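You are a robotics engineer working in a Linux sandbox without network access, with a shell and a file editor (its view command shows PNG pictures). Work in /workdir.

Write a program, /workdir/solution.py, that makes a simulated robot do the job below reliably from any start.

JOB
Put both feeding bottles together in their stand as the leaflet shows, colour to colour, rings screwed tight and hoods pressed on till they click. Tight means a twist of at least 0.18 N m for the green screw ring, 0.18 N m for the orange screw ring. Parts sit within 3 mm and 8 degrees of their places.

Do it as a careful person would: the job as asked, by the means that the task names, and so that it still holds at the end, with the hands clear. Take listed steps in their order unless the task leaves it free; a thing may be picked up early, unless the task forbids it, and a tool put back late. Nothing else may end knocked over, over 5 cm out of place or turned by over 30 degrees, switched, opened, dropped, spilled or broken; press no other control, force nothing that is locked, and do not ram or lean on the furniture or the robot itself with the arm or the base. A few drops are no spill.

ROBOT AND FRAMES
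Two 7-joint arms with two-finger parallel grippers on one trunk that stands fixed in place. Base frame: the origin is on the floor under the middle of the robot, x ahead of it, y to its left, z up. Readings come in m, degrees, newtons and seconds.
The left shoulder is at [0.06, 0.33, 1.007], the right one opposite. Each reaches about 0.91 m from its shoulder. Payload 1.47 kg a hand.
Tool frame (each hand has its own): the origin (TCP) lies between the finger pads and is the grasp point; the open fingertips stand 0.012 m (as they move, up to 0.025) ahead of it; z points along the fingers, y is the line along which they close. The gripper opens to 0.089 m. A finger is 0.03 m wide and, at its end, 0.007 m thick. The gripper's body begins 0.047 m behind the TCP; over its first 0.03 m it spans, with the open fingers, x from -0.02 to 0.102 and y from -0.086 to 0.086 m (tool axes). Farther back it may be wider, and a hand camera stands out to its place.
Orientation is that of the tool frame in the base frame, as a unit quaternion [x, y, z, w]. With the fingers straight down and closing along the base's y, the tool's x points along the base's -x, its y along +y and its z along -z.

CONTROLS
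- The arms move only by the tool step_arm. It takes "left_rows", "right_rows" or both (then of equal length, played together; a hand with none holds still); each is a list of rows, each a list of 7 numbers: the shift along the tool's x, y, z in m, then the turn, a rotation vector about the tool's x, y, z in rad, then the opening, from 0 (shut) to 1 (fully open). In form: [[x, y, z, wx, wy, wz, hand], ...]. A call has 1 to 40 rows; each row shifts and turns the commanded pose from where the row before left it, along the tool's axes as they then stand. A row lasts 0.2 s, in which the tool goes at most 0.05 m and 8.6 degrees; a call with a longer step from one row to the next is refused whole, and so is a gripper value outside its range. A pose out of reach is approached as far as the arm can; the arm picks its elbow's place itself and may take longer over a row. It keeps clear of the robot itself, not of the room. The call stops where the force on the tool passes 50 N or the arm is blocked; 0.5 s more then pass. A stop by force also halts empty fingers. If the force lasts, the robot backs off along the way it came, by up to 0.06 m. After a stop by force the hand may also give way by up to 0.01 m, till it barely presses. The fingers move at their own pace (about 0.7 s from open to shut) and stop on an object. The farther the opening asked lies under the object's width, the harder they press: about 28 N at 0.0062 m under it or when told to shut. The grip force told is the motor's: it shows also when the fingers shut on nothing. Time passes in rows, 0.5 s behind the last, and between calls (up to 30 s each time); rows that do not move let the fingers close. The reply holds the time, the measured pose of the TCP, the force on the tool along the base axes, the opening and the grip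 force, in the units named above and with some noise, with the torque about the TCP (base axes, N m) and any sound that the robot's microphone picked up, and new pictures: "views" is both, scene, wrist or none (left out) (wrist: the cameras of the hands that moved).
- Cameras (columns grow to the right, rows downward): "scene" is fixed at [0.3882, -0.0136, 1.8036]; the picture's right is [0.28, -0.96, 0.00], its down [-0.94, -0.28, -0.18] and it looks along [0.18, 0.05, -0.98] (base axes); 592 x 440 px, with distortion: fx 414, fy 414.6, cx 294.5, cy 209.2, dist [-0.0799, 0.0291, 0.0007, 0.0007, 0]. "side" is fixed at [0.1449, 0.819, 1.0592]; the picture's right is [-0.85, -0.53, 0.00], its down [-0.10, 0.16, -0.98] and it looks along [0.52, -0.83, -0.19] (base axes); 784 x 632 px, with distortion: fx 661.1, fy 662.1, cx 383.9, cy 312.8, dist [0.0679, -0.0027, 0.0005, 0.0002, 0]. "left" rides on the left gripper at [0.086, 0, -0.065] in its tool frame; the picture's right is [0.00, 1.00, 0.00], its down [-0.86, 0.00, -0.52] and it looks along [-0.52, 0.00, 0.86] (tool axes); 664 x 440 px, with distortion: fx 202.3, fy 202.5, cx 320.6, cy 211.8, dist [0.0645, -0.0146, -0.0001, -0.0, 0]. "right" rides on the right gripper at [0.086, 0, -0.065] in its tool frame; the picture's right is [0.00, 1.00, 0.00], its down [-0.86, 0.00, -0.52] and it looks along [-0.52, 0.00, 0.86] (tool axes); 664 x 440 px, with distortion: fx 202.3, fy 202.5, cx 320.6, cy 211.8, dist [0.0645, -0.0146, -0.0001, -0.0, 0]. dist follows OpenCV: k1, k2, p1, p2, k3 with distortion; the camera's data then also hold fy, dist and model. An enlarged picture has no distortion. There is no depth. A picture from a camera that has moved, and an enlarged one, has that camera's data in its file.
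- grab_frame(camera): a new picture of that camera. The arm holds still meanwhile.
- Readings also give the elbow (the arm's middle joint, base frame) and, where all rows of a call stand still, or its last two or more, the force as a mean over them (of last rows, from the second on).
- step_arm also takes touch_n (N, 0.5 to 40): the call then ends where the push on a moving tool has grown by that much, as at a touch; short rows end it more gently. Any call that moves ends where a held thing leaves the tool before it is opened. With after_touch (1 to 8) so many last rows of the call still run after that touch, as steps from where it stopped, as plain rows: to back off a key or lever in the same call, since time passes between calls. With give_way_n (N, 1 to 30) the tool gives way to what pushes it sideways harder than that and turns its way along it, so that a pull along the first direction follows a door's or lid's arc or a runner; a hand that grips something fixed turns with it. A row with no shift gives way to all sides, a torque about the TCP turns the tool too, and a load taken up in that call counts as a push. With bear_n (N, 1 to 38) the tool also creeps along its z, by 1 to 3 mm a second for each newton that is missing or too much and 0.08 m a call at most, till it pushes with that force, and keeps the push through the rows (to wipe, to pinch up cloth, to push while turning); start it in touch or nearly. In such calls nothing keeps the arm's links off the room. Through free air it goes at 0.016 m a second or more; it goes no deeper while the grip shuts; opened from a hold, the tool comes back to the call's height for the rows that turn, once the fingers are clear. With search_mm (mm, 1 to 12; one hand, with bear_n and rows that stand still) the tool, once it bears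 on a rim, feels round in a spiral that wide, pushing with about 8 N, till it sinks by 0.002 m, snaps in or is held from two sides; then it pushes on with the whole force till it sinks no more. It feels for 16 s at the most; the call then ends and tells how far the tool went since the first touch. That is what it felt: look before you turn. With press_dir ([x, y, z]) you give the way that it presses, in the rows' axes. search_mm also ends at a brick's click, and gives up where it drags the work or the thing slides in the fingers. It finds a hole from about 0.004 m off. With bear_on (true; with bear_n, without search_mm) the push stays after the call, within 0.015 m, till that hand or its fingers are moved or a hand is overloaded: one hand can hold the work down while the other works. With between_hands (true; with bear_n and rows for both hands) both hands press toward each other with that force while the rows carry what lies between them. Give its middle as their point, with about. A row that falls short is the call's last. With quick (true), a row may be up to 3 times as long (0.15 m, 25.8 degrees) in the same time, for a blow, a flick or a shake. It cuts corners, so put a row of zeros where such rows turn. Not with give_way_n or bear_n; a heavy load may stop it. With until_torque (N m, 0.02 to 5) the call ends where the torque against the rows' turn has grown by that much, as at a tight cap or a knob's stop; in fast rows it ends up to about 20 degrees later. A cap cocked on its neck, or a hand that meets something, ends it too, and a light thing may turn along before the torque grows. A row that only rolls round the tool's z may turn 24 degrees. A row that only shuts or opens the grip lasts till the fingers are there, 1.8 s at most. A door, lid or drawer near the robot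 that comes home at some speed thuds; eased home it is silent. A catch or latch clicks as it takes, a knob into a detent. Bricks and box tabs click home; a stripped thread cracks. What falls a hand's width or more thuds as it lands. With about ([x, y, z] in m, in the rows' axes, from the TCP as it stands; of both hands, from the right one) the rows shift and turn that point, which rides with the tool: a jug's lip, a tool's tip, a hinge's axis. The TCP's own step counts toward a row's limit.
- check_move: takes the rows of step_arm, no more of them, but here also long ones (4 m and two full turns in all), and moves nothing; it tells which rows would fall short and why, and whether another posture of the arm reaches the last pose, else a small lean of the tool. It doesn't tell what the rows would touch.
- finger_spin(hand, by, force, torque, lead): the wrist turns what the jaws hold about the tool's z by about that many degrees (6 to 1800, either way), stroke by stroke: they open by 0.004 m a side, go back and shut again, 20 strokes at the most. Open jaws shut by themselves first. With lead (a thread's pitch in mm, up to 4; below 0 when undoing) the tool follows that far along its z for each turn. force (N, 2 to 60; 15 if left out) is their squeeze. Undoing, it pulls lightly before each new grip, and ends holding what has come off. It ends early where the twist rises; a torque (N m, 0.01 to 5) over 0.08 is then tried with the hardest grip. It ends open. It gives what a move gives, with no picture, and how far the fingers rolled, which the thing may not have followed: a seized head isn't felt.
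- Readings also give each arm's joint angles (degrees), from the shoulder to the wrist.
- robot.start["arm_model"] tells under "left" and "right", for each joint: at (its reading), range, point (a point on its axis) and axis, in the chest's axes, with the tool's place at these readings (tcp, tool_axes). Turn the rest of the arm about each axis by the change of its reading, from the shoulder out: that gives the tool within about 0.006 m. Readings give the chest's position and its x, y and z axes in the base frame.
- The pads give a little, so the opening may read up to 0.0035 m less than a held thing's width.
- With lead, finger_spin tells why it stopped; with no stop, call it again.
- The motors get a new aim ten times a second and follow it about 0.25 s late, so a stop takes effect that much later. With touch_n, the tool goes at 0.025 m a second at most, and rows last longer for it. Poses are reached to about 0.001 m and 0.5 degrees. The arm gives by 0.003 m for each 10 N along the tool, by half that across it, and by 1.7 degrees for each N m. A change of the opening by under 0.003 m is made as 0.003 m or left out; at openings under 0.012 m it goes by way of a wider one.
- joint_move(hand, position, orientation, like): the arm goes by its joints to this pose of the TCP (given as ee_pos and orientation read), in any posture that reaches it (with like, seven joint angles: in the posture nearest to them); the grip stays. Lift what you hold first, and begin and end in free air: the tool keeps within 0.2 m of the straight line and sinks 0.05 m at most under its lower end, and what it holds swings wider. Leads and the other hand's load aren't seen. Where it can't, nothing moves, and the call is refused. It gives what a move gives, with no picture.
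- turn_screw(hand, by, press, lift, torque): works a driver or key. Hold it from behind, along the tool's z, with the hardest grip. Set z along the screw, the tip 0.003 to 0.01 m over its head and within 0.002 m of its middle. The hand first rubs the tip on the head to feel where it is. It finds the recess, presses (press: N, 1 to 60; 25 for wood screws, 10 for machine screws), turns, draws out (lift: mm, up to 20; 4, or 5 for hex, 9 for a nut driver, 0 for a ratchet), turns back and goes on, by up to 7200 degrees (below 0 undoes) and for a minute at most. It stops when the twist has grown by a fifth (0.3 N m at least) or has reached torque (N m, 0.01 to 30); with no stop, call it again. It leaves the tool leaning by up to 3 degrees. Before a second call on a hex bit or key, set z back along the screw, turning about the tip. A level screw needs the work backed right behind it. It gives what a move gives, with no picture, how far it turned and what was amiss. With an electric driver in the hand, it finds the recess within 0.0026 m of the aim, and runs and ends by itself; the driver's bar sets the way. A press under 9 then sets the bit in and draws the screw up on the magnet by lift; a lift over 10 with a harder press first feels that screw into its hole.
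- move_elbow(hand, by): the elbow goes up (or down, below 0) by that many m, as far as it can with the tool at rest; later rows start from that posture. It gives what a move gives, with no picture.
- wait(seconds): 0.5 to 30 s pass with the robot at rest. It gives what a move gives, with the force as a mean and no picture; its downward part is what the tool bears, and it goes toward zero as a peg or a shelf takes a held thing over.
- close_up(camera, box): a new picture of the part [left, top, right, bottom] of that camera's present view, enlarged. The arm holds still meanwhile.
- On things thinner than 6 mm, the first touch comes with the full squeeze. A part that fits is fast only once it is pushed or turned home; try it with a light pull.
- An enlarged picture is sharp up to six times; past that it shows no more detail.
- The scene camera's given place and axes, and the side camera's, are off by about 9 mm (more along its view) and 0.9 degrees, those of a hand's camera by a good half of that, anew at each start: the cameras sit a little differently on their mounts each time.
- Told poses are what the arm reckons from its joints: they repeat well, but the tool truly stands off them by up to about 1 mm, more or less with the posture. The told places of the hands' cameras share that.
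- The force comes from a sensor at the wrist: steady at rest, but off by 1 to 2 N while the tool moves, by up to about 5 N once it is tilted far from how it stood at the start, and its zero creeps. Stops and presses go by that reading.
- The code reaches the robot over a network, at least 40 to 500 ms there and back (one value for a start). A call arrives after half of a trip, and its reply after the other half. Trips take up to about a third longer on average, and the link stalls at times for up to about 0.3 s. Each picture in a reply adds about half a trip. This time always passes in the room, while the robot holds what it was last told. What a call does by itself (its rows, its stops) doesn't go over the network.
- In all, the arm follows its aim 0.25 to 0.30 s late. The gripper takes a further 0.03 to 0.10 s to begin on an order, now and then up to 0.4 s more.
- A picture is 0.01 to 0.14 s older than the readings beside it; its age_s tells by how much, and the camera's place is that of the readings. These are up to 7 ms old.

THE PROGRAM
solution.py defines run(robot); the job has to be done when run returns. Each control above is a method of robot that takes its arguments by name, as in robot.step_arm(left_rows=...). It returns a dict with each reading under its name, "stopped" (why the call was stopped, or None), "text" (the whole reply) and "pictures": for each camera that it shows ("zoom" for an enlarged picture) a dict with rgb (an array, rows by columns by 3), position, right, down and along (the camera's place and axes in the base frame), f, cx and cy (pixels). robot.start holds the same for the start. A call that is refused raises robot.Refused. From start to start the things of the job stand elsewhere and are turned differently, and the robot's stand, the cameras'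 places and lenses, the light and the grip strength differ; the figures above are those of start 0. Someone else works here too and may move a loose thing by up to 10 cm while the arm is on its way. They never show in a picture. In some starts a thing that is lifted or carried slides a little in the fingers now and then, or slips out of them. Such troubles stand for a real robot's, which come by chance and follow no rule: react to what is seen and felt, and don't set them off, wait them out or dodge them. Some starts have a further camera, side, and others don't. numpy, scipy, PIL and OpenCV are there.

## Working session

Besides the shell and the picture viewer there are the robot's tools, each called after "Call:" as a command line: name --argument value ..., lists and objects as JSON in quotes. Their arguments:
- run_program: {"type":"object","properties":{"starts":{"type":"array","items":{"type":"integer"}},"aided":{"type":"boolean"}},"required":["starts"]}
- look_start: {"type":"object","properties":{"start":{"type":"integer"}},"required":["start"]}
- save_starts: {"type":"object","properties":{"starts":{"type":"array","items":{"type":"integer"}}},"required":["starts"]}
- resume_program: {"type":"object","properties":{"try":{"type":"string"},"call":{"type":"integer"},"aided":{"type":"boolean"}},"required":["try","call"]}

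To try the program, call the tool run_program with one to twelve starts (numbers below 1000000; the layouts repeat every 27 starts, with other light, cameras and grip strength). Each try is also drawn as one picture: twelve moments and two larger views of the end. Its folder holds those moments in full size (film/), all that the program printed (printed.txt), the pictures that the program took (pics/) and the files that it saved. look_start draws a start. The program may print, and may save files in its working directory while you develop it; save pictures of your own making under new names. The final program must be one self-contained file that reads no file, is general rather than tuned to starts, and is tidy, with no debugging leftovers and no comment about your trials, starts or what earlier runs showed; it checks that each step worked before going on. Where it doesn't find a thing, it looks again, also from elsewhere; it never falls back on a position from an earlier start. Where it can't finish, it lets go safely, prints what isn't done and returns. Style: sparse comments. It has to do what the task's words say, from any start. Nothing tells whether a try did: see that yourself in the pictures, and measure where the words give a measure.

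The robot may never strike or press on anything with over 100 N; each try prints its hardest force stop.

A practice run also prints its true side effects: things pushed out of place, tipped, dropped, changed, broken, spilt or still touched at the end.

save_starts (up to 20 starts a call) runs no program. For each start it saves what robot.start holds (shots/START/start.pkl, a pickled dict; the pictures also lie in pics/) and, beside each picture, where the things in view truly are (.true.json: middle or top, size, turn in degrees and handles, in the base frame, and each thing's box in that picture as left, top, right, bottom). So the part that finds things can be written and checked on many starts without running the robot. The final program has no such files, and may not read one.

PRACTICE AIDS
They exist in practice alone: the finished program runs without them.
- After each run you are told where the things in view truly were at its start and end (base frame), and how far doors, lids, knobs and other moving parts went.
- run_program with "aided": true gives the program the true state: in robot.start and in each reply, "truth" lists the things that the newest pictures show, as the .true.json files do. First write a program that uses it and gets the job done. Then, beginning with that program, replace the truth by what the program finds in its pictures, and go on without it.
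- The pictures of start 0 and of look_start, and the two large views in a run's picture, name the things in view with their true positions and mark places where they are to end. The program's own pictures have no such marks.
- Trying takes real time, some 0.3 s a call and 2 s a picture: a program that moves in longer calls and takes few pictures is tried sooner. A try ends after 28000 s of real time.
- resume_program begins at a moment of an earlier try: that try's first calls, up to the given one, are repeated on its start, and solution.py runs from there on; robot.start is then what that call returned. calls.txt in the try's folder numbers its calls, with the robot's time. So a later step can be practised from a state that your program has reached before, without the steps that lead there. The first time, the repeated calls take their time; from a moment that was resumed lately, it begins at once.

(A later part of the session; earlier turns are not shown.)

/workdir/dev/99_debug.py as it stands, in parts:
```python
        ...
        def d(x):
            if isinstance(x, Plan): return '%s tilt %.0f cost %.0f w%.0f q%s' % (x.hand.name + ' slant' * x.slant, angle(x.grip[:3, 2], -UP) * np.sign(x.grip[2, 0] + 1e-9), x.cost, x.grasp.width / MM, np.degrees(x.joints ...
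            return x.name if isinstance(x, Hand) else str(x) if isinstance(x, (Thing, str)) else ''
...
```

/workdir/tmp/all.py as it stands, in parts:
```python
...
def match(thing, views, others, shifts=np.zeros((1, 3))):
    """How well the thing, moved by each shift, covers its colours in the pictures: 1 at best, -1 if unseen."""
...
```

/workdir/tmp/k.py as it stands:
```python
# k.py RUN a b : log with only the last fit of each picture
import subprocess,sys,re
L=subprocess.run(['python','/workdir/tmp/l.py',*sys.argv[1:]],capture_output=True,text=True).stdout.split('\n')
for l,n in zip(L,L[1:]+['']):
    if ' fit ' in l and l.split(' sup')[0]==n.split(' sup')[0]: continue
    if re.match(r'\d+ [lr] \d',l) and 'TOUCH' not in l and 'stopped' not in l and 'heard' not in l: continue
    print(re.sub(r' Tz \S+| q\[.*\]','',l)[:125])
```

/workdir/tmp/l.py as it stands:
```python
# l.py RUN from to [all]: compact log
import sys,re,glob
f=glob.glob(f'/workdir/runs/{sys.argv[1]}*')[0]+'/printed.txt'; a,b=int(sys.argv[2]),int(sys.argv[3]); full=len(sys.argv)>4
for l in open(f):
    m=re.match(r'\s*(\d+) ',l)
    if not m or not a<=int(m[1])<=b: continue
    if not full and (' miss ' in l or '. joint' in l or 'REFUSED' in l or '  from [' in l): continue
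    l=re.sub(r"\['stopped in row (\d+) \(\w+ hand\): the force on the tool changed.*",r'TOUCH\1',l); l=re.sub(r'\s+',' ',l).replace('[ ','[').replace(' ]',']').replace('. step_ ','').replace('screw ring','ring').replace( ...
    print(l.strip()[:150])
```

```bash
cd /workdir && python tmp/k.py 032_start153 112 142; echo ...; python tmp/k.py 032_start153 178 270
```

```text
118 fit vent sup 0.94 n 172 mv [1.5 -0.6 1.1] 4.9
120 fit vent sup 0.95 n 168 mv [-0.3 -0.2 -0.4] 0.3
127 fit vent sup 0.91 n 152 mv [0. -0.3 -0.8] 0.5
127 > seat left green stack
131 fit vent sup 0.63 n 168 mv [0.4 0.4 0.1] 1.2
131 fit green stack sup 0.76 n 112 mv [-0. 1.3 0.] 0.0
134 fit vent sup 0.94 n 154 mv [-0. 0.2 -0.2] 0.3
134 fit green stack sup 0.71 n 140 mv [0.4 0.3 0.] 0.0
137 fit vent sup 0.68 n 130 mv [-0.1 -0.1 -0.2] 0.8
140 > inspect left vent green stack
141 fit vent sup 0.66 n 89 mv [-0.4 -1.1 -0.7] 3.2
141 rating 0.03
141 !! TROUBLE the vent does not sit right
141 > recover
142 > survey

...
181 white rack [689. 191. 774.]
181 white plate [648. -75. 744.]
181 vent [643. 124. 754.]
181 vent [650. -24. 849.]
181 teat [721. -265. 761.]
181 teat [454. 123. 761.]
181 green ring [551. 46. 750.]
181 orange ring [512. -82. 751.]
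181 green hood [480. -336. 765.]
181 orange hood [457. 28. 765.]
181 green stack [650. -30. 804.]
181 orange stack [645. -120. 804.]
181 > add vent tube green stack
181 > pick right tilt -10 cost 42 w21 vent
186 fit vent sup 0.80 n 130 mv [3.5 -2. 0.6] 3.9
188 fit vent sup 0.95 n 128 mv [0.5 1.3 0.5] 4.7
195 fit vent sup 0.92 n 126 mv [-1.1 -4.7 -0.5] 8.6
195 > seat right green stack
198 fit vent sup 0.93 n 126 mv [-0. -0. -0.] 0.1
198 fit green stack sup 0.51 n 213 mv [0.6 0.5 0.] 0.0
198 !! TROUBLE the green stack is not where it was
198 > recover
199 > survey
231 white rack [689. 191. 774.]
231 white plate [648. -44. 744.]
231 vent [643. 124. 755.]
231 vent [681. -70. 1031.]
231 teat [720. -264. 761.]
231 teat [455. 123. 761.]
231 green ring [551. 45. 751.]
231 orange ring [512. -82. 751.]
231 green hood [479. -335. 765.]
231 orange hood [457. 28. 765.]
231 green stack [650. 2. 804.]
231 orange stack [645. -89. 804.]
231 > add vent tube green stack
231 > put_down right green stack
234 fit vent sup 0.91 n 126 mv [-0.1 -0.1 -0.1] 0.0
239 > pick right tilt -75 cost 18 w41 vent
243 fit vent sup 0.90 n 173 mv [0.3 0.6 -0.3] 0.8
245 fit vent sup 0.95 n 172 mv [0.3 -1.2 -0.4] 0.3
252 fit vent sup 0.92 n 153 mv [0.5 -0.8 -0.2] 1.0
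252 > seat right green stack
257 fit vent sup 0.90 n 158 mv [-0. -0.1 0.] 0.1
257 fit green stack sup 0.82 n 97 mv [3.2 -3. 0.] 0.0
260 fit vent sup 0.90 n 158 mv [0. 0. 0.] 0.0
260 fit green stack sup 0.68 n 101 mv [3.9 -2.3 0.] 0.0
263 fit vent sup 0.91 n 97 mv [0.3 -0.1 0.3] 0.2
266 > inspect right vent green stack
267 fit vent sup 0.90 n 99 mv [4.6 -2.5 -0.2] 1.1
267 !! TROUBLE the vent does not sit right
267 > recover
268 > survey
```

```bash
cd /workdir && cat tmp/v.py; python tmp/l.py 032_start153 127 141 all | cut -c1-170;  python tmp/l.py 032_start153 252 268 all | cut -c1-170; python tmp/v.py 032_start153 131 134 137 141 257 260 263 267
```

```text
# v.py RUN n1 n2 ... : pictures with the believed outlines (before the fit)
exec(open('/workdir/tmp/dev.py').read())
E=load_views(sys.argv[1]); ims=[]
for n in map(int,sys.argv[2:]):
    e=E[min(E,key=lambda k:abs(k-n))]; v=e['make'](); im=cv2.imdecode(e['jpg'],1)[...,::-1].copy()
    T=[t for t in e['T'] if v.frames(t.middle[None])[0] or np.linalg.norm(t.middle-e['tool'][:3,3])<.2]
    im=draw(v,T,im); cv2.putText(im,str(e['n']),(5,20),0,.7,(0,255,255),2); ims.append(im)
montage(ims,3 if len(ims)!=4 else 2)
127 fit vent sup 0.94 n 151 mv [0. -0.2 -0.7] 0.4
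127 fit vent sup 0.91 n 152 mv [0. -0.3 -0.8] 0.5
127 > seat left green stack
128 . joint l [652. -14.1 1143.8] F [3.5 1.9 2.3] Tz -0.36 op 40.4 16.9 dq 2
129 . joint l [651.2 -14.4 943.8] F [3.5 1.9 2.] Tz -0.34 op 40.4 16.2 dq 3
131 fit vent sup 0.83 n 155 mv [-0.1 0.1 0.] 0.8
131 fit vent sup 0.87 n 153 mv [-0.1 0.1 -0.] 0.2
131 fit vent sup 0.66 n 170 mv [0.6 0.4 -0.4] 2.6
131 fit vent sup 0.80 n 159 mv [0.2 0.7 0.] 0.4
131 fit vent sup 0.83 n 156 mv [0.1 0.2 -0.2] 0.2
131 fit vent sup 0.73 n 157 mv [0.4 0.2 0.5] 0.4
131 fit vent sup 0.70 n 159 mv [0.4 -0.1 0.2] 1.7
131 fit vent sup 0.66 n 168 mv [0.5 -0.1 0.1] 1.6
131 fit vent sup 0.62 n 172 mv [0.4 -0.1 0.2] 1.4
131 fit vent sup 0.67 n 172 mv [0.4 0. 0.2] 0.9
131 fit vent sup 0.63 n 168 mv [0.4 0.4 0.1] 1.2
131 fit green stack sup 0.77 n 111 mv [1.7 -0.8 0.] 0.0
131 fit green stack sup 0.76 n 112 mv [-0. 1.3 0.] 0.0
132 l 1 [653.7 -15.4 943.2] F [3.1 2.1 2.5] Tz -0.29 op 40.4 16.2
133 l 1 [653.8 -15.3 936.2] F [3.7 2.1 2.2] Tz -0.38 op 40.4 16.4
134 fit vent sup 0.90 n 156 mv [-0. 0.1 -0.1] 0.5
134 fit vent sup 0.94 n 154 mv [-0. 0.2 -0.2] 0.3
134 fit green stack sup 0.72 n 140 mv [-0. -1.9 0.] 0.0
134 fit green stack sup 0.71 n 140 mv [0.4 0.3 0.] 0.0
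135 l 1 [652.9 -17.7 932.3] F [3.3 2. 2.4] Tz -0.32 op 40.4 16.2
136 l 33 [653.8 -17.2 891.1] F [3.3 1.9 2.3] Tz -0.32 op 40.4 16.0
136 miss [0.3 0. 0.] 0.30
137 fit vent sup 0.88 n 107 mv [0.2 -0.1 0.1] 1.0
137 fit vent sup 0.83 n 108 mv [0.2 -0.2 0.3] 1.3
137 fit vent sup 0.47 n 129 mv [0.3 0.3 -0.6] 6.9
137 fit vent sup 0.83 n 108 mv [0.3 -0. -0.1] 1.1
137 fit vent sup 0.88 n 107 mv [0.2 -0.1 0.1] 1.0
137 fit vent sup 0.76 n 110 mv [0.2 -0.1 0.] 1.6
137 fit vent sup 0.71 n 109 mv [0.1 -0.1 -0.3] 1.2
137 fit vent sup 0.78 n 100 mv [0.1 -0.2 0.2] 1.0
137 fit vent sup 0.71 n 115 mv [0.2 -0.1 -0.1] 1.7
137 fit vent sup 0.67 n 127 mv [0.1 -0.2 -0.1] 1.6
137 fit vent sup 0.68 n 130 mv [-0.1 -0.1 -0.2] 0.8
138 l 2 [653.8 -17.2 891.1] F [3.5 2. 2.7] Tz -0.34 op 52.0 0.0
139 l 4 [653.7 -17.3 935.7] F [3.4 2.1 2.1] Tz -0.33 op 52.0 0.1
139 miss [-0.1 -0.1 -0.4] 0.16
140 l 3 [654.4 -17.4 970.9] F [3.1 2. 2.3] Tz -0.29 op 52.0 0.1
140 miss [0.6 -0.2 -0.2] 0.16
140 > inspect left vent green stack
141 fit vent sup 0.66 n 89 mv [-0.4 -1.1 -0.7] 3.2
141 rating 0.03
141 !! TROUBLE the vent does not sit right
141 > recover
252 fit vent sup 0.92 n 158 mv [0.5 -0.8 -0.2] 0.7
252 fit vent sup 0.92 n 153 mv [0.5 -0.8 -0.2] 1.0
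252 > seat right green stack
253 . joint r [536.9 -147.3 897.6] F [-0.7 0.3 0.1] Tz 0.01 op 40.0 16.3 dq 5
254 . joint r [606.4 -15.5 992.] F [-0.7 0.3 0.7] Tz -0.04 op 40.0 16.6 dq 2
255 . joint r [641.9 4.2 952.2] F [-0.8 0.6 0.7] Tz -0.07 op 40.0 16.1 dq 2
257 fit vent sup 0.91 n 158 mv [-0. -0.1 -0.] 0.1
257 fit vent sup 0.90 n 158 mv [-0. -0.1 0.] 0.1
257 fit green stack sup 0.80 n 99 mv [-1.4 1.4 -0.] 0.0
257 fit green stack sup 0.82 n 97 mv [3.2 -3. 0.] 0.0
258 r 1 [640.5 5. 952.2] F [-1. 0.8 0.7] Tz -0.10 op 40.0 16.2
259 r 1 [640. 5.7 943.7] F [-0.7 0.5 0.7] Tz -0.05 op 40.0 15.8
260 fit vent sup 0.89 n 158 mv [0. 0. 0.] 0.0
260 fit vent sup 0.90 n 158 mv [0. 0. 0.] 0.0
260 fit green stack sup 0.78 n 103 mv [-1.9 1. -0.] 0.0
260 fit green stack sup 0.68 n 101 mv [3.9 -2.3 0.] 0.0
261 r 1 [637.6 6.7 939.6] F [-0.6 0.3 1.2] Tz -0.04 op 40.0 16.5
262 r 35 [638.5 5.9 891.3] F [-0.7 0.3 0.8] Tz -0.03 op 40.0 15.9
262 miss [-0. -0.5 0.2] 0.26
263 fit vent sup 0.93 n 96 mv [0.1 0. 0.2] 0.4
263 fit vent sup 0.91 n 97 mv [0.3 -0.1 0.3] 0.2
264 r 2 [638.8 6.5 891.1] F [-1. 0.4 1.] Tz -0.04 op 52.0 0.0
265 r 4 [638.7 6.5 936.] F [-0.9 0.4 1.2] Tz -0.05 op 52.0 0.1
265 miss [-0.2 -0.3 -0.1] 0.00
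266 r 3 [638.5 6.7 971.2] F [-1. 0.3 0.9] Tz -0.03 op 52.0 0.1
266 miss [-0.4 -0.1 0.1] 0.00
266 > inspect right vent green stack
267 fit vent sup 0.90 n 99 mv [4.6 -2.5 -0.2] 1.1
267 !! TROUBLE the vent does not sit right
267 > recover
268 r 6 [638.4 7.2 1028.8] F [-0.9 0.3 1.] Tz -0.04 op 52.0 0.0
268 miss [-0.1 0.1 0.4] 0.20
268 > survey
```

```bash
cd /workdir && python tmp/l.py 032_start157 72 84 all | cut -c1-200; grep -n "^ *7[2-9] \|^ *8[0-2] " runs/032_start157/printed.txt | cut -c1-260 | head -20; sed -n '70,80p' runs/032_start157/calls.txt | cut -c1-200; ls runs/032_start157 runs/032_start157/film
```

```text
72 l 4 [477.8 -107.5 917.7] F [0.2 0. -0.9] Tz -0.01 op 53.6 0.0
72 miss [0.6 -0.3 -0.4] 0.08
73 !! TROUBLE the green bottle has slipped out
73 > recover
74 l 5 [477.3 -108.1 962.7] F [0.3 0.1 -0.6] Tz -0.01 op 53.6 26.9
74 miss [-0.5 -0.5 0.6] 0.06
74 > survey
75 . joint l [446.3 78.9 1060.4] F [0.1 0.2 -0.9] Tz -0.01 op 53.6 27.8 dq 1
78 . joint l [628.3 85.2 1070.4] F [0. 0.1 -0.6] Tz -0.01 op 53.6 27.2 dq 2
81 . joint l [690.1 127.3 1100.4] F [0.3 0.3 -1.1] Tz -0.02 op 53.6 26.6 dq 0
84 . joint l [650.4 408.8 1099.5] F [0.2 0. -1.] Tz -0.01 op 53.6 27.5 dq 8
55: 72   . step_ l 4 [ 477.8 -107.5  917.7] F [ 0.2  0.  -0.9] Tz -0.01 op 53.6 0.0  
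56: 72     miss [ 0.6 -0.3 -0.4] 0.08
57: 73   !! TROUBLE the green bottle has slipped out
58: 73 > recover
59: 74  . step_ l 5 [ 477.3 -108.1  962.7] F [ 0.3  0.1 -0.6] Tz -0.01 op 53.6 26.9  
60: 74    miss [-0.5 -0.5  0.6] 0.06
61: 74 > survey
62: 75  . joint l  [ 446.3   78.9 1060.4] F [ 0.1  0.2 -0.9] Tz -0.01 op 53.6 27.8 dq 1 
63: 78  . joint l  [ 628.3   85.2 1070.4] F [ 0.   0.1 -0.6] Tz -0.01 op 53.6 27.2 dq 2 
64: 81  . joint l  [ 690.1  127.3 1100.4] F [ 0.3  0.3 -1.1] Tz -0.02 op 53.6 26.6 dq 0 
70 113.2 s step_arm
71 115.8 s step_arm
72 117.2 s step_arm
73 117.3 s close_up
74 119.0 s step_arm
75 120.6 s joint_move
76 121.7 s wait
77 121.7 s close_up
78 123.6 s joint_move
79 124.7 s wait
80 124.7 s close_up
runs/032_start157:
calls.txt
film
film.png
pics
printed.txt
solution.py
views.pkl

runs/032_start157/film:
00_0s.png
01_19s.png
02_44s.png
03_61s.png
04_112s.png
05_133s.png
06_190s.png
07_226s.png
08_338s.png
09_412s.png
10_560s.png
11_635s.png
```

```bash
cd /workdir && python tmp/v.py 032_start157 66 73 77 80 && cp tmp/a.png tmp/b.png && python tmp/v.py 032_start153 131 134 137 141 257 260 263 267 && grep -h "step_ .*op [0-9.]* 0.[01] " runs/03[012]_*/printed.txt | wc -l; python - <<'E'
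import glob,re
for f in sorted(glob.glob('/workdir/runs/03[0-2]_*/printed.txt')+glob.glob('/workdir/runs/02[5-9]_*/printed.txt')):
    prev={}
    for l in open(f):
        m=re.match(r'\s*(\d+)\s+\. (\w+) ([lr]) .* op ([\d.]+) ([\d.-]+)',l)
        if not m: continue
        n,h,op,p=int(m[1]),m[3],float(m[4]),float(m[5])
        H=prev.setdefault(h,[]); H.append((n,op,p))
        if len(H)>=3 and H[-3][2]>1 and H[-2][2]<.8 and H[-1][2]>1 and abs(H[-3][1]-H[-2][1])<1.5: print(f.split('/')[3],h,H[-3:])
E
```

```text
3876
032_start157 l [(71, 53.6, 27.4), (72, 53.6, 0.0), (74, 53.6, 26.9)]
```

View /workdir/tmp/b.png

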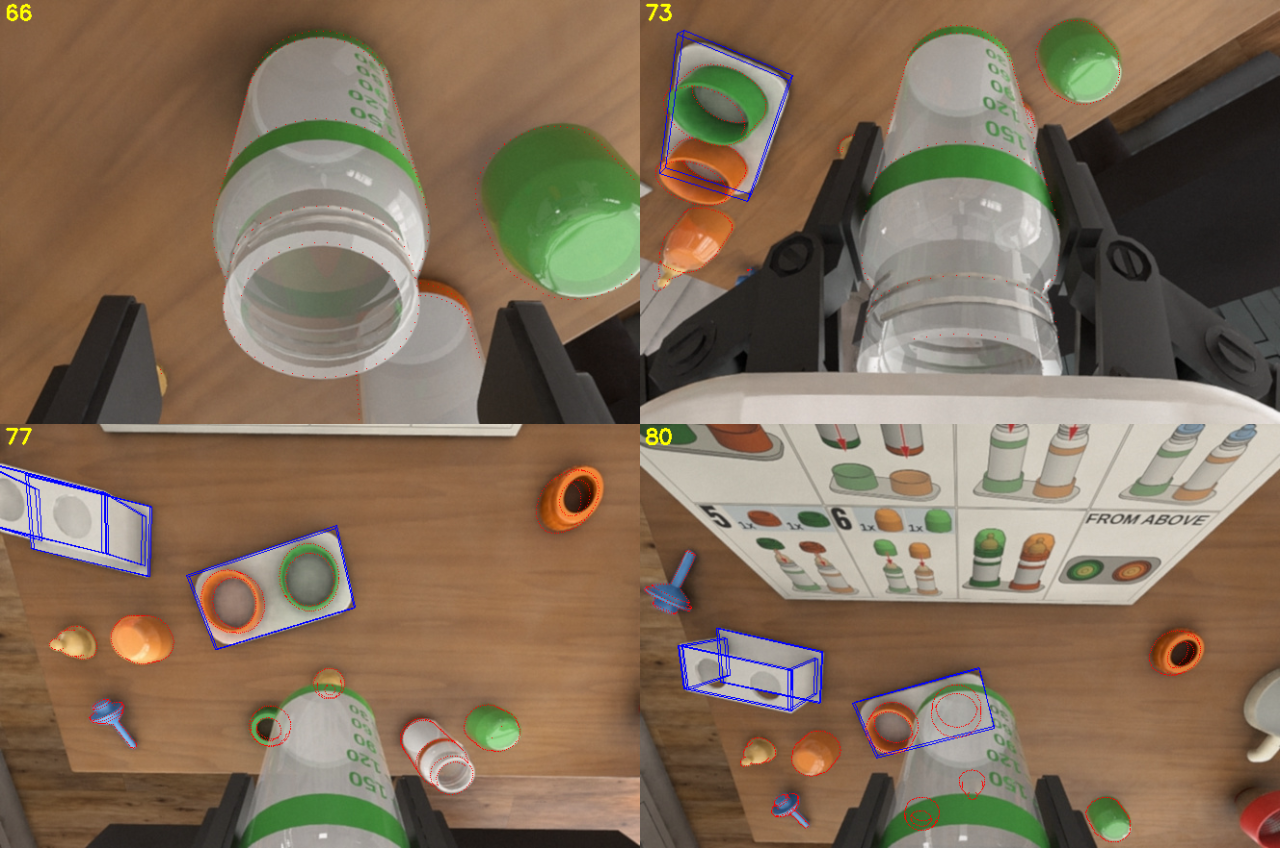

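View /workdir/tmp/a.png

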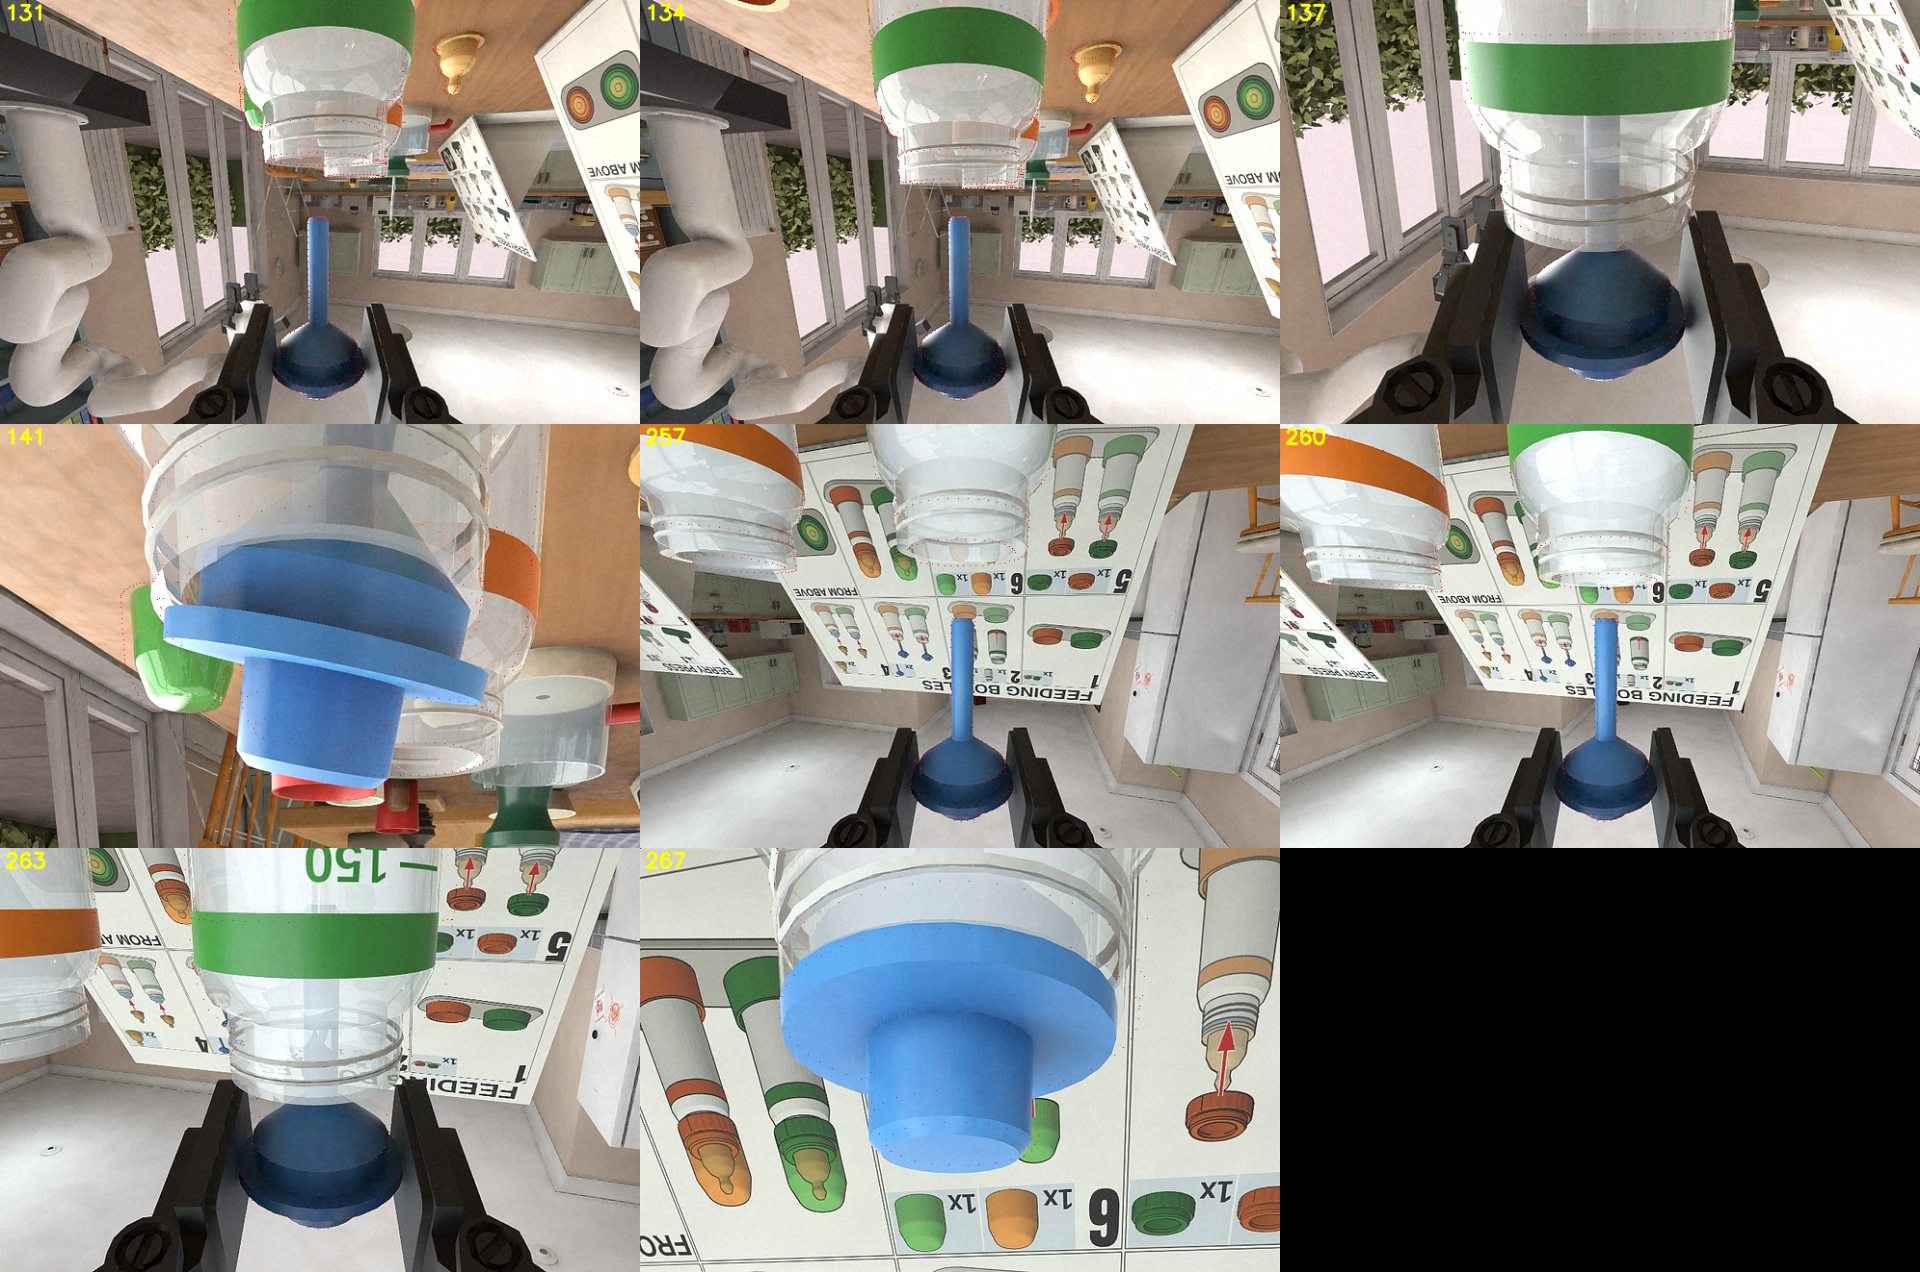

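```bash
cd /workdir && python tmp/l.py 032_start153 188 195 all | grep -v fit | cut -c1-150; cat src/30_vision.py
```

```text
189 r 1 [635.3 -31. 946.1] F [-0.4 -0.2 -0.4] Tz 0.00 op 30.8 0.2
190 r 15 [643.1 -33. 901.8] F [-0.5 0.1 -0.2] Tz -0.01 op 30.8 0.1
190 miss [0.3 0.1 -0.1] 0.30
191 r 2 [643.1 -32.9 902.1] F [-0.4 -0.1 -0.1] Tz 0.00 op 20.8 27.3
192 r 2 [643.2 -32.9 902.1] F [-0.2 -0.3 0.] Tz 0.00 op 20.8 27.9
193 r 11 [642.8 16.5 920.2] F [-0.2 -1.8 -0.6] Tz -0.04 op 20.8 27.0
193 miss [-0.1 -0.4 0.4] 0.17
194 r 6 [642.9 16.7 1001.3] F [-0.5 0. -0.8] Tz 0.00 op 20.8 27.6
194 miss [-0. -0.2 -0.5] 0.24
195 > seat right green stack


# ---------------------------------------------------------------- seeing

MOUNT = pose((0.0863, 0, -0.065), turn(Y, -31.13) @ turn(UP, 90))


def merit(entry):
    return entry[0]


def ramp(value, low, high):
    return np.clip((value - low) / (high - low), 0, 1)


def chroma(image):
    return -np.diff(np.log(image + 8.0), axis=-1)


def painted(inside, outside):
    """How much an edge is trusted, by the share of the right paint on its two sides."""
    return 0.08 + 0.92 * inside * (1 - 0.75 * outside)


class Sight:
    """A pinhole camera with the picture's lens data, and the spheres of the robot that stand in its way."""

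    def __init__(self, picture, camera, robot):
        self.axes, self.eye, self.robot = camera[:3, :3], camera[:3, 3], robot
        self.f, self.centre = picture["f"], np.array([picture["cx"], picture["cy"]])
        self.size = np.array(picture["rgb"].shape[1::-1])

    def project(self, points):
        local = (points - self.eye) @ self.axes
        return self.centre + self.f * local[..., :2] / np.maximum(local[..., 2:], MM)

    def frames(self, points):
        uv = self.project(points)
        above_palm = uv[..., 1] < self.centre[1] + 0.82 * self.f
        return np.all((uv > 3) & (uv < self.size - 4), -1) & above_palm

    def shows(self, points, things):
        """Which points lie in the picture with neither the robot nor the things before them."""
        rays, depth = unit(points - self.eye), np.linalg.norm(points - self.eye, axis=1)
        centres, radii = self.robot[:, :3] - self.eye, self.robot[:, 3] + 1.5 * MM
        ahead = np.minimum(np.maximum(rays @ centres.T, 0), depth[:, None])
        free = self.frames(points) & np.all(np.sum(centres ** 2, 1) - (2 * rays @ centres.T - ahead) * ahead > radii ** 2, 1)
        for thing in things:
            toward, reach = thing.middle - self.eye, thing.shape.reach
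            near = free & (np.linalg.norm(np.cross(rays, toward), axis=1) < reach)
            if near.any():
                steps = np.clip(rays[near, None] @ toward + np.arange(-reach, reach, 2 * MM), 0, depth[near, None] - 1.5 * MM)
                free[near] = thing.distance(self.eye + steps[..., None] * rays[near, None]).min(1) > -0.1 * MM
        return free


class View(Sight):
    """An enlarged picture, with its colours sorted into paints by how they differ from the table's wood."""

    def __init__(self, picture, camera, wood=(0, 0), robot=np.zeros((0, 4))):
        super().__init__(picture, camera, robot)
        self.image = cv2.GaussianBlur(picture["rgb"].astype(np.float32), (0, 0), 1)
        red, yellow = np.moveaxis(chroma(self.image) - np.float32(wood), -1, 0)
        warm, lime = (red + yellow) / 2, yellow - red
        bright = self.image.max(-1)
        light = bright / np.median(bright)
        glare = ramp(bright, 240, 250) * ramp(light, 1.05, 1.2)
        blue = ramp(yellow, -0.19, -0.32) * ramp(red, -0.36, -0.48)
        sunlit = glare * ramp(warm + np.mean(wood), 0.09, 0.14) * ramp(red, 0.2, 0.1) * ramp(yellow, 0.25, 0.15)
        paints = {
            "blue": blue,
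            "green": ramp(lime, 0.28, 0.48) * ramp(red, -0.15, -0.3) * ramp(yellow, -0.22, -0.07),
            "orange": (ramp(red + 0.14 * glare, 0.03, 0.14) * ramp(yellow, -0.19, -0.06) * ramp(lime, -0.47, -0.32)
                       * ramp(light, 0.35, 0.6)),
            "tan": ramp(lime, 0.06, 0.14) * ramp(lime, 0.43, 0.33) * ramp(red, 0.14, 0.07) * (1 - blue),
            "white": ramp(warm, -0.13, -0.21) * ramp(np.abs(lime), 0.25, 0.15) * (1 - blue) * ramp(light, 0.45, 0.65),
            "wood": ramp(np.abs(warm), 0.19, 0.11) * ramp(np.abs(lime), 0.2, 0.12) * (1 - glare) + sunlit}
        # Sunlight and gloss can make an orange part look tan, white or wooden, but not garish.
        paints["garish"] = 1 - np.minimum(sum(paints[paint] for paint in ("orange", "tan", "white", "wood")) + glare, 1)
        self.paints = {paint: np.rint(255 * np.minimum(share, 1)).astype(np.uint8) for paint, share in paints.items()}

    def grain(self):
        """For each pixel, how clearly an edge runs through it, as a vector at twice the edge's angle."""
        across, down = (cv2.Sobel(np.log(self.image + 20), -1, *order, scale=1 / 8) for order in ((1, 0), (0, 1)))
        grain = np.stack([np.sum(down ** 2 - across ** 2, -1), np.sum(-2 * across * down, -1)], -1)
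        return grain / (np.linalg.norm(grain, axis=-1, keepdims=True) + 0.03 ** 2)

    def share(self, points, paints):
        """How much each point's pixel looks like its paint; the points' last but one axis runs with the paints."""
        uv, found = self.project(points), np.zeros(points.shape[:-1])
        for paint in np.unique(paints):
            found[..., paints == paint] = sample(self.paints[paint], uv[..., paints == paint, :])
        return found / 255

    def tint(self, points, paint):
        return sample(self.paints[paint], self.project(points)) / 255

    def normals(self, points, tangents, sides):
        normals = unit(np.cross(tangents, points - self.eye))
        return normals * np.where(np.sum(normals * sides, 1) < 0, -1, 1)[:, None]

    def edges(self, points, normals, paints, span):
        """The offset along each normal to the best edge within the span, a trust in it, and the size of a pixel."""
        pixel = MM / np.maximum(np.linalg.norm(self.project(points + MM * normals) - self.project(points), axis=1), 0.1)
        half = int(max(2, span / np.median(pixel)))
        offsets = np.arange(-half - 3, half + 4)[:, None] * pixel
        line = points + offsets[..., None] * normals
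        colours = sample(self.image, self.project(line))
        slope = np.linalg.norm(colours[3:-1] - colours[1:-3], axis=-1)
        peak = (slope[1:-1] >= slope[:-2]) & (slope[1:-1] > slope[2:])
        trust = peak * (1 - np.exp(-slope[1:-1] / 25))
        if paints is not None:
            share = self.share(line, paints)
            trust *= painted(share[:-6], share[6:])
        best, each = np.argmax(trust * (1 - 0.4 * np.linspace(-1, 1, len(trust))[:, None] ** 2), 0), np.arange(len(points))
        before, at, after = (slope[best + k, each] for k in range(3))
        fine = np.clip((before - after) / np.minimum(2 * (before - 2 * at + after), -1e-6), -0.5, 0.5)
        return offsets[best + 3, each] + fine * pixel, trust[best, each], pixel


def fit(T, pivot, outline, views, spread, axes=np.eye(3), spans=(3, 2, 1, 0.6)):
    """Move the pose T till its outline lies on the pictures' edges.

    `outline(T, view)` gives points, tangents, outward sides and paints. `spread` is how far the pose may
    be off along (mm) and about (degrees) the given axes through the pivot. Returns the pose and the share
    of the outline that the pictures bear out."""
    spread = np.array(spread, float) * np.repeat([MM, np.pi / 180], 3) + 1e-9
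    state, moved, support = np.zeros(6), T, 0.0
    for span in np.array(spans) * MM:
        rows = []
        for view in views:
            points, tangents, sides, paints = outline(moved, view)
            if len(points) > 5:
                normals = view.normals(points, tangents, sides)
                lever = np.cross(points - pivot - axes @ state[:3], normals)
                rows.append((np.hstack([normals @ axes, lever @ axes]), *view.edges(points, normals, paints, span)))
        if not rows:
            return T, 0.0
        J, offsets, trust, pixel = (np.concatenate(column) for column in zip(*rows))
        noise, step = 0.4 * pixel + 0.1 * MM, np.zeros(6)
        for width in (1, 0.7, 0.5, 0.35, 0.35):
            weight = trust / (1 + ((offsets - J @ step) / np.maximum(width * span, noise)) ** 2) ** 2 / (2 * noise) ** 2
            step = np.linalg.solve(J.T @ (weight[:, None] * J) + np.diag(spread ** -2),
                                   J.T @ (weight * offsets) - state / spread ** 2)
        state += step
        moved = shifted(about(pivot, Rotation.from_rotvec(axes @ state[3:]).as_matrix()) @ T, axes @ state[:3])
        support = np.mean((np.abs(offsets - J @ step) < 3 * noise) & (trust > 0.03))
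    return moved, support


def visible_outline(thing, sight, others):
    found = thing.outline(sight.eye)
    seen = sight.shows(found[0] + 0.3 * MM * unit(found[2]), [thing, *others])
    return [column[seen] for column in found]


def fit_thing(thing, views, others, spread, **options):
    T, support = fit(thing.pose, thing.middle, lambda T, view: visible_outline(thing.at(T), view, others),
                     views, spread, **options)
    return thing.at(T), support


def finger_outline(width):
    """The straight edges of the fingers that the hand camera sees: points, tangents, outward sides (tool frame)."""
    edges = [((15.32, 3, -2.2), (15.32, 5.5, -2.2), 3), ((15.32, 7.03, -4), (15.32, 7.03, -15), 10),
             ((11, 0.08, -1.03), (-11, 0.08, -1.03), 14), ((-15.29, 0.08, -7), (-15.29, 0.08, -29), 14),
             ((7.22, 14, -13), (7.22, 14, -23), 8), ((7.22, 11.5, -11.2), (7.22, 13.2, -11.2), 2)]
    lines = [np.linspace(*edge) * MM for edge in edges]
    points, tangents = np.vstack(lines), np.vstack([np.gradient(line, axis=0) for line in lines])
    finger = np.array([points + (0, width / 2, fingertip(width)), tangents, points - (0, 0.004, -0.017)])
    return np.concatenate([finger, finger * (1, -1, 1)], 1)


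def calibrate(pictures, widths):
    """The hand camera's true pose on the tool, from pictures of the fingers at these openings."""
    outlines = {View(picture, MOUNT): finger_outline(width) for picture, width in zip(pictures, widths)}
    shifts, score = lattice(*[np.arange(-15, 16) * MM] * 3, 0)[:, None, :3], 0
    for view, outline in outlines.items():
        points, tangents, sides = outline[:, ::2]
        normals = view.normals(points, tangents, sides) * MM
        light = cv2.GaussianBlur(np.log(view.image.max(-1) + 10), (0, 0), 1.7)
        inner, outer = (sample(light, view.project(shifts + points + side * normals)) for side in (-1, 1))
        score += np.clip(outer - inner, -0.5, 0.5).mean(1)

    def outline(T, view):
        points, tangents, sides = outlines[view]
        seen = view.frames(apply(T, points))
        return apply(T, points)[seen], tangents[seen] @ T[:3, :3].T, sides[seen], None

    T, support = fit(pose(shifts[score.argmax(), 0]), MOUNT[:3, 3], outline, list(outlines), (4, 4, 4, 0.35, 0.35, 0.35),
                     spans=(2, 1.5, 1, 0.7, 0.5, 0.5))
    return inverse(T) @ MOUNT, support


def stencil(thing, view, others):
    """Points in space that should show each paint of the thing, and points just beside it that should not."""
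    reach = thing.shape.reach + 6 * MM
    across = np.arange(-reach, reach, np.clip(reach / 17, 2 * MM, 4.5 * MM))
    targets = apply(along(thing.middle, thing.middle - view.eye), lattice(across, across, [0], 0)[:, :3])
    rays = unit(targets - view.eye)
    points = targets - reach * rays
    closest, least = points.copy(), np.ones(len(rays))
    for _ in range(22):
        gap = thing.distance(points)
        closest[gap < least], least = points[gap < least], np.minimum(gap, least)
        points += np.where(gap < 0.3 * MM, 0, np.maximum(gap, MM))[:, None] * rays
    keep = (least < 0.3 * MM) | ((least > MM) & (least < 6 * MM))
    keep[keep] = view.shows(closest[keep], others)
    return closest[keep], thing.paint(closest[keep]), least[keep] < 0.3 * MM


def match(thing, views, others, shifts=np.zeros((1, 3))):
    """How well the thing, moved by each shift, covers its colours in the pictures: 1 at best, -1 if unseen."""
    rows = []
    for view in views:
        points, paints, inside = stencil(thing, view, others)
        rows.append((view.share(points + shifts[:, None], paints).T, paints, inside))
    share, paints, inside = (np.concatenate(column) for column in zip(*rows))
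    if inside.sum() < 25 or inside.all():
        return np.full(len(shifts), -1.0)
    kinds = [inside & (paints == paint) for paint in np.unique(paints[inside])]
    covers = [np.log(share[kind].mean(0) + 0.02) for kind in kinds]
    return np.exp(np.average(covers, 0, [np.sqrt(kind.sum()) for kind in kinds])) - share[~inside].mean(0)


def contour(thing, views, others, shifts=np.zeros((1, 3))):
    """How well the outline of the thing, moved by each shift, runs along edges of any colour: 1 at best."""
    scores = []
    for view in views:
        points, tangents, *_ = visible_outline(thing, view, others)
        u, v = unit(view.project(points + 0.1 * MM * unit(tangents)) - view.project(points)).T
        grain = sample(view.grain, view.project(points + shifts[:, None]))
        scores.append(grain[..., 0] * (u * u - v * v) + grain[..., 1] * 2 * u * v)
    return np.hstack(scores).sum(1) / max(np.hstack(scores).shape[1], 25)


def search(thing, views, others, pivot, turns, span, axes=np.eye(3)):
    """The best of these turns about the axes' z and of the shifts across it: the score and the thing so moved."""
    steps = np.linspace(-span, span, 9)
    shifts, best = lattice(steps, steps, [0], 0)[:, :3] @ axes.T, (-1.0, thing)
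    for degrees in turns:
        turned = about(pivot, turn(axes[:, 2], degrees)) @ thing.pose
        scores = match(thing.at(turned), views, others, shifts)
        if scores.max() > best[0]:
            best = scores.max(), thing.at(shifted(turned, shifts[scores.argmax()]))
    return best


def traces(thing, view, others, pivot, turns, span, axes):
    """The thing turned about the axes' z and shifted across it, in the few ways that best put its outline on edges."""
    steps = np.arange(-span, span + MM / 2, MM)
    shifts, trials, scores = lattice(steps, steps, [0], 0)[:, :3] @ axes.T, [], []
    for degrees in turns:
        trials.append(about(pivot, turn(axes[:, 2], degrees)) @ thing.pose)
        points, tangents, sides, paints = visible_outline(thing.at(trials[-1]), view, others)
        across = 0.7 * MM * view.normals(points, tangents, sides)
        inner, outer = (points + shifts[:, None] + side * across for side in (-1, 1))
        slope = np.linalg.norm(sample(view.image, view.project(outer)) - sample(view.image, view.project(inner)), axis=-1)
        trust = (1 - np.exp(-slope / 25)) * np.sqrt(painted(view.share(inner, paints), view.share(outer, paints)))
        scores.append(np.sum(trust - 0.15, 1).reshape(len(steps), -1))
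    scores = np.array(scores)
    peaks = np.flatnonzero(scores == ndimage.maximum_filter(scores, 3))
    return [thing.at(shifted(trials[k // len(shifts)], shifts[k % len(shifts)])) for k in peaks[np.argsort(-scores.flat[peaks])[:8]]]
```

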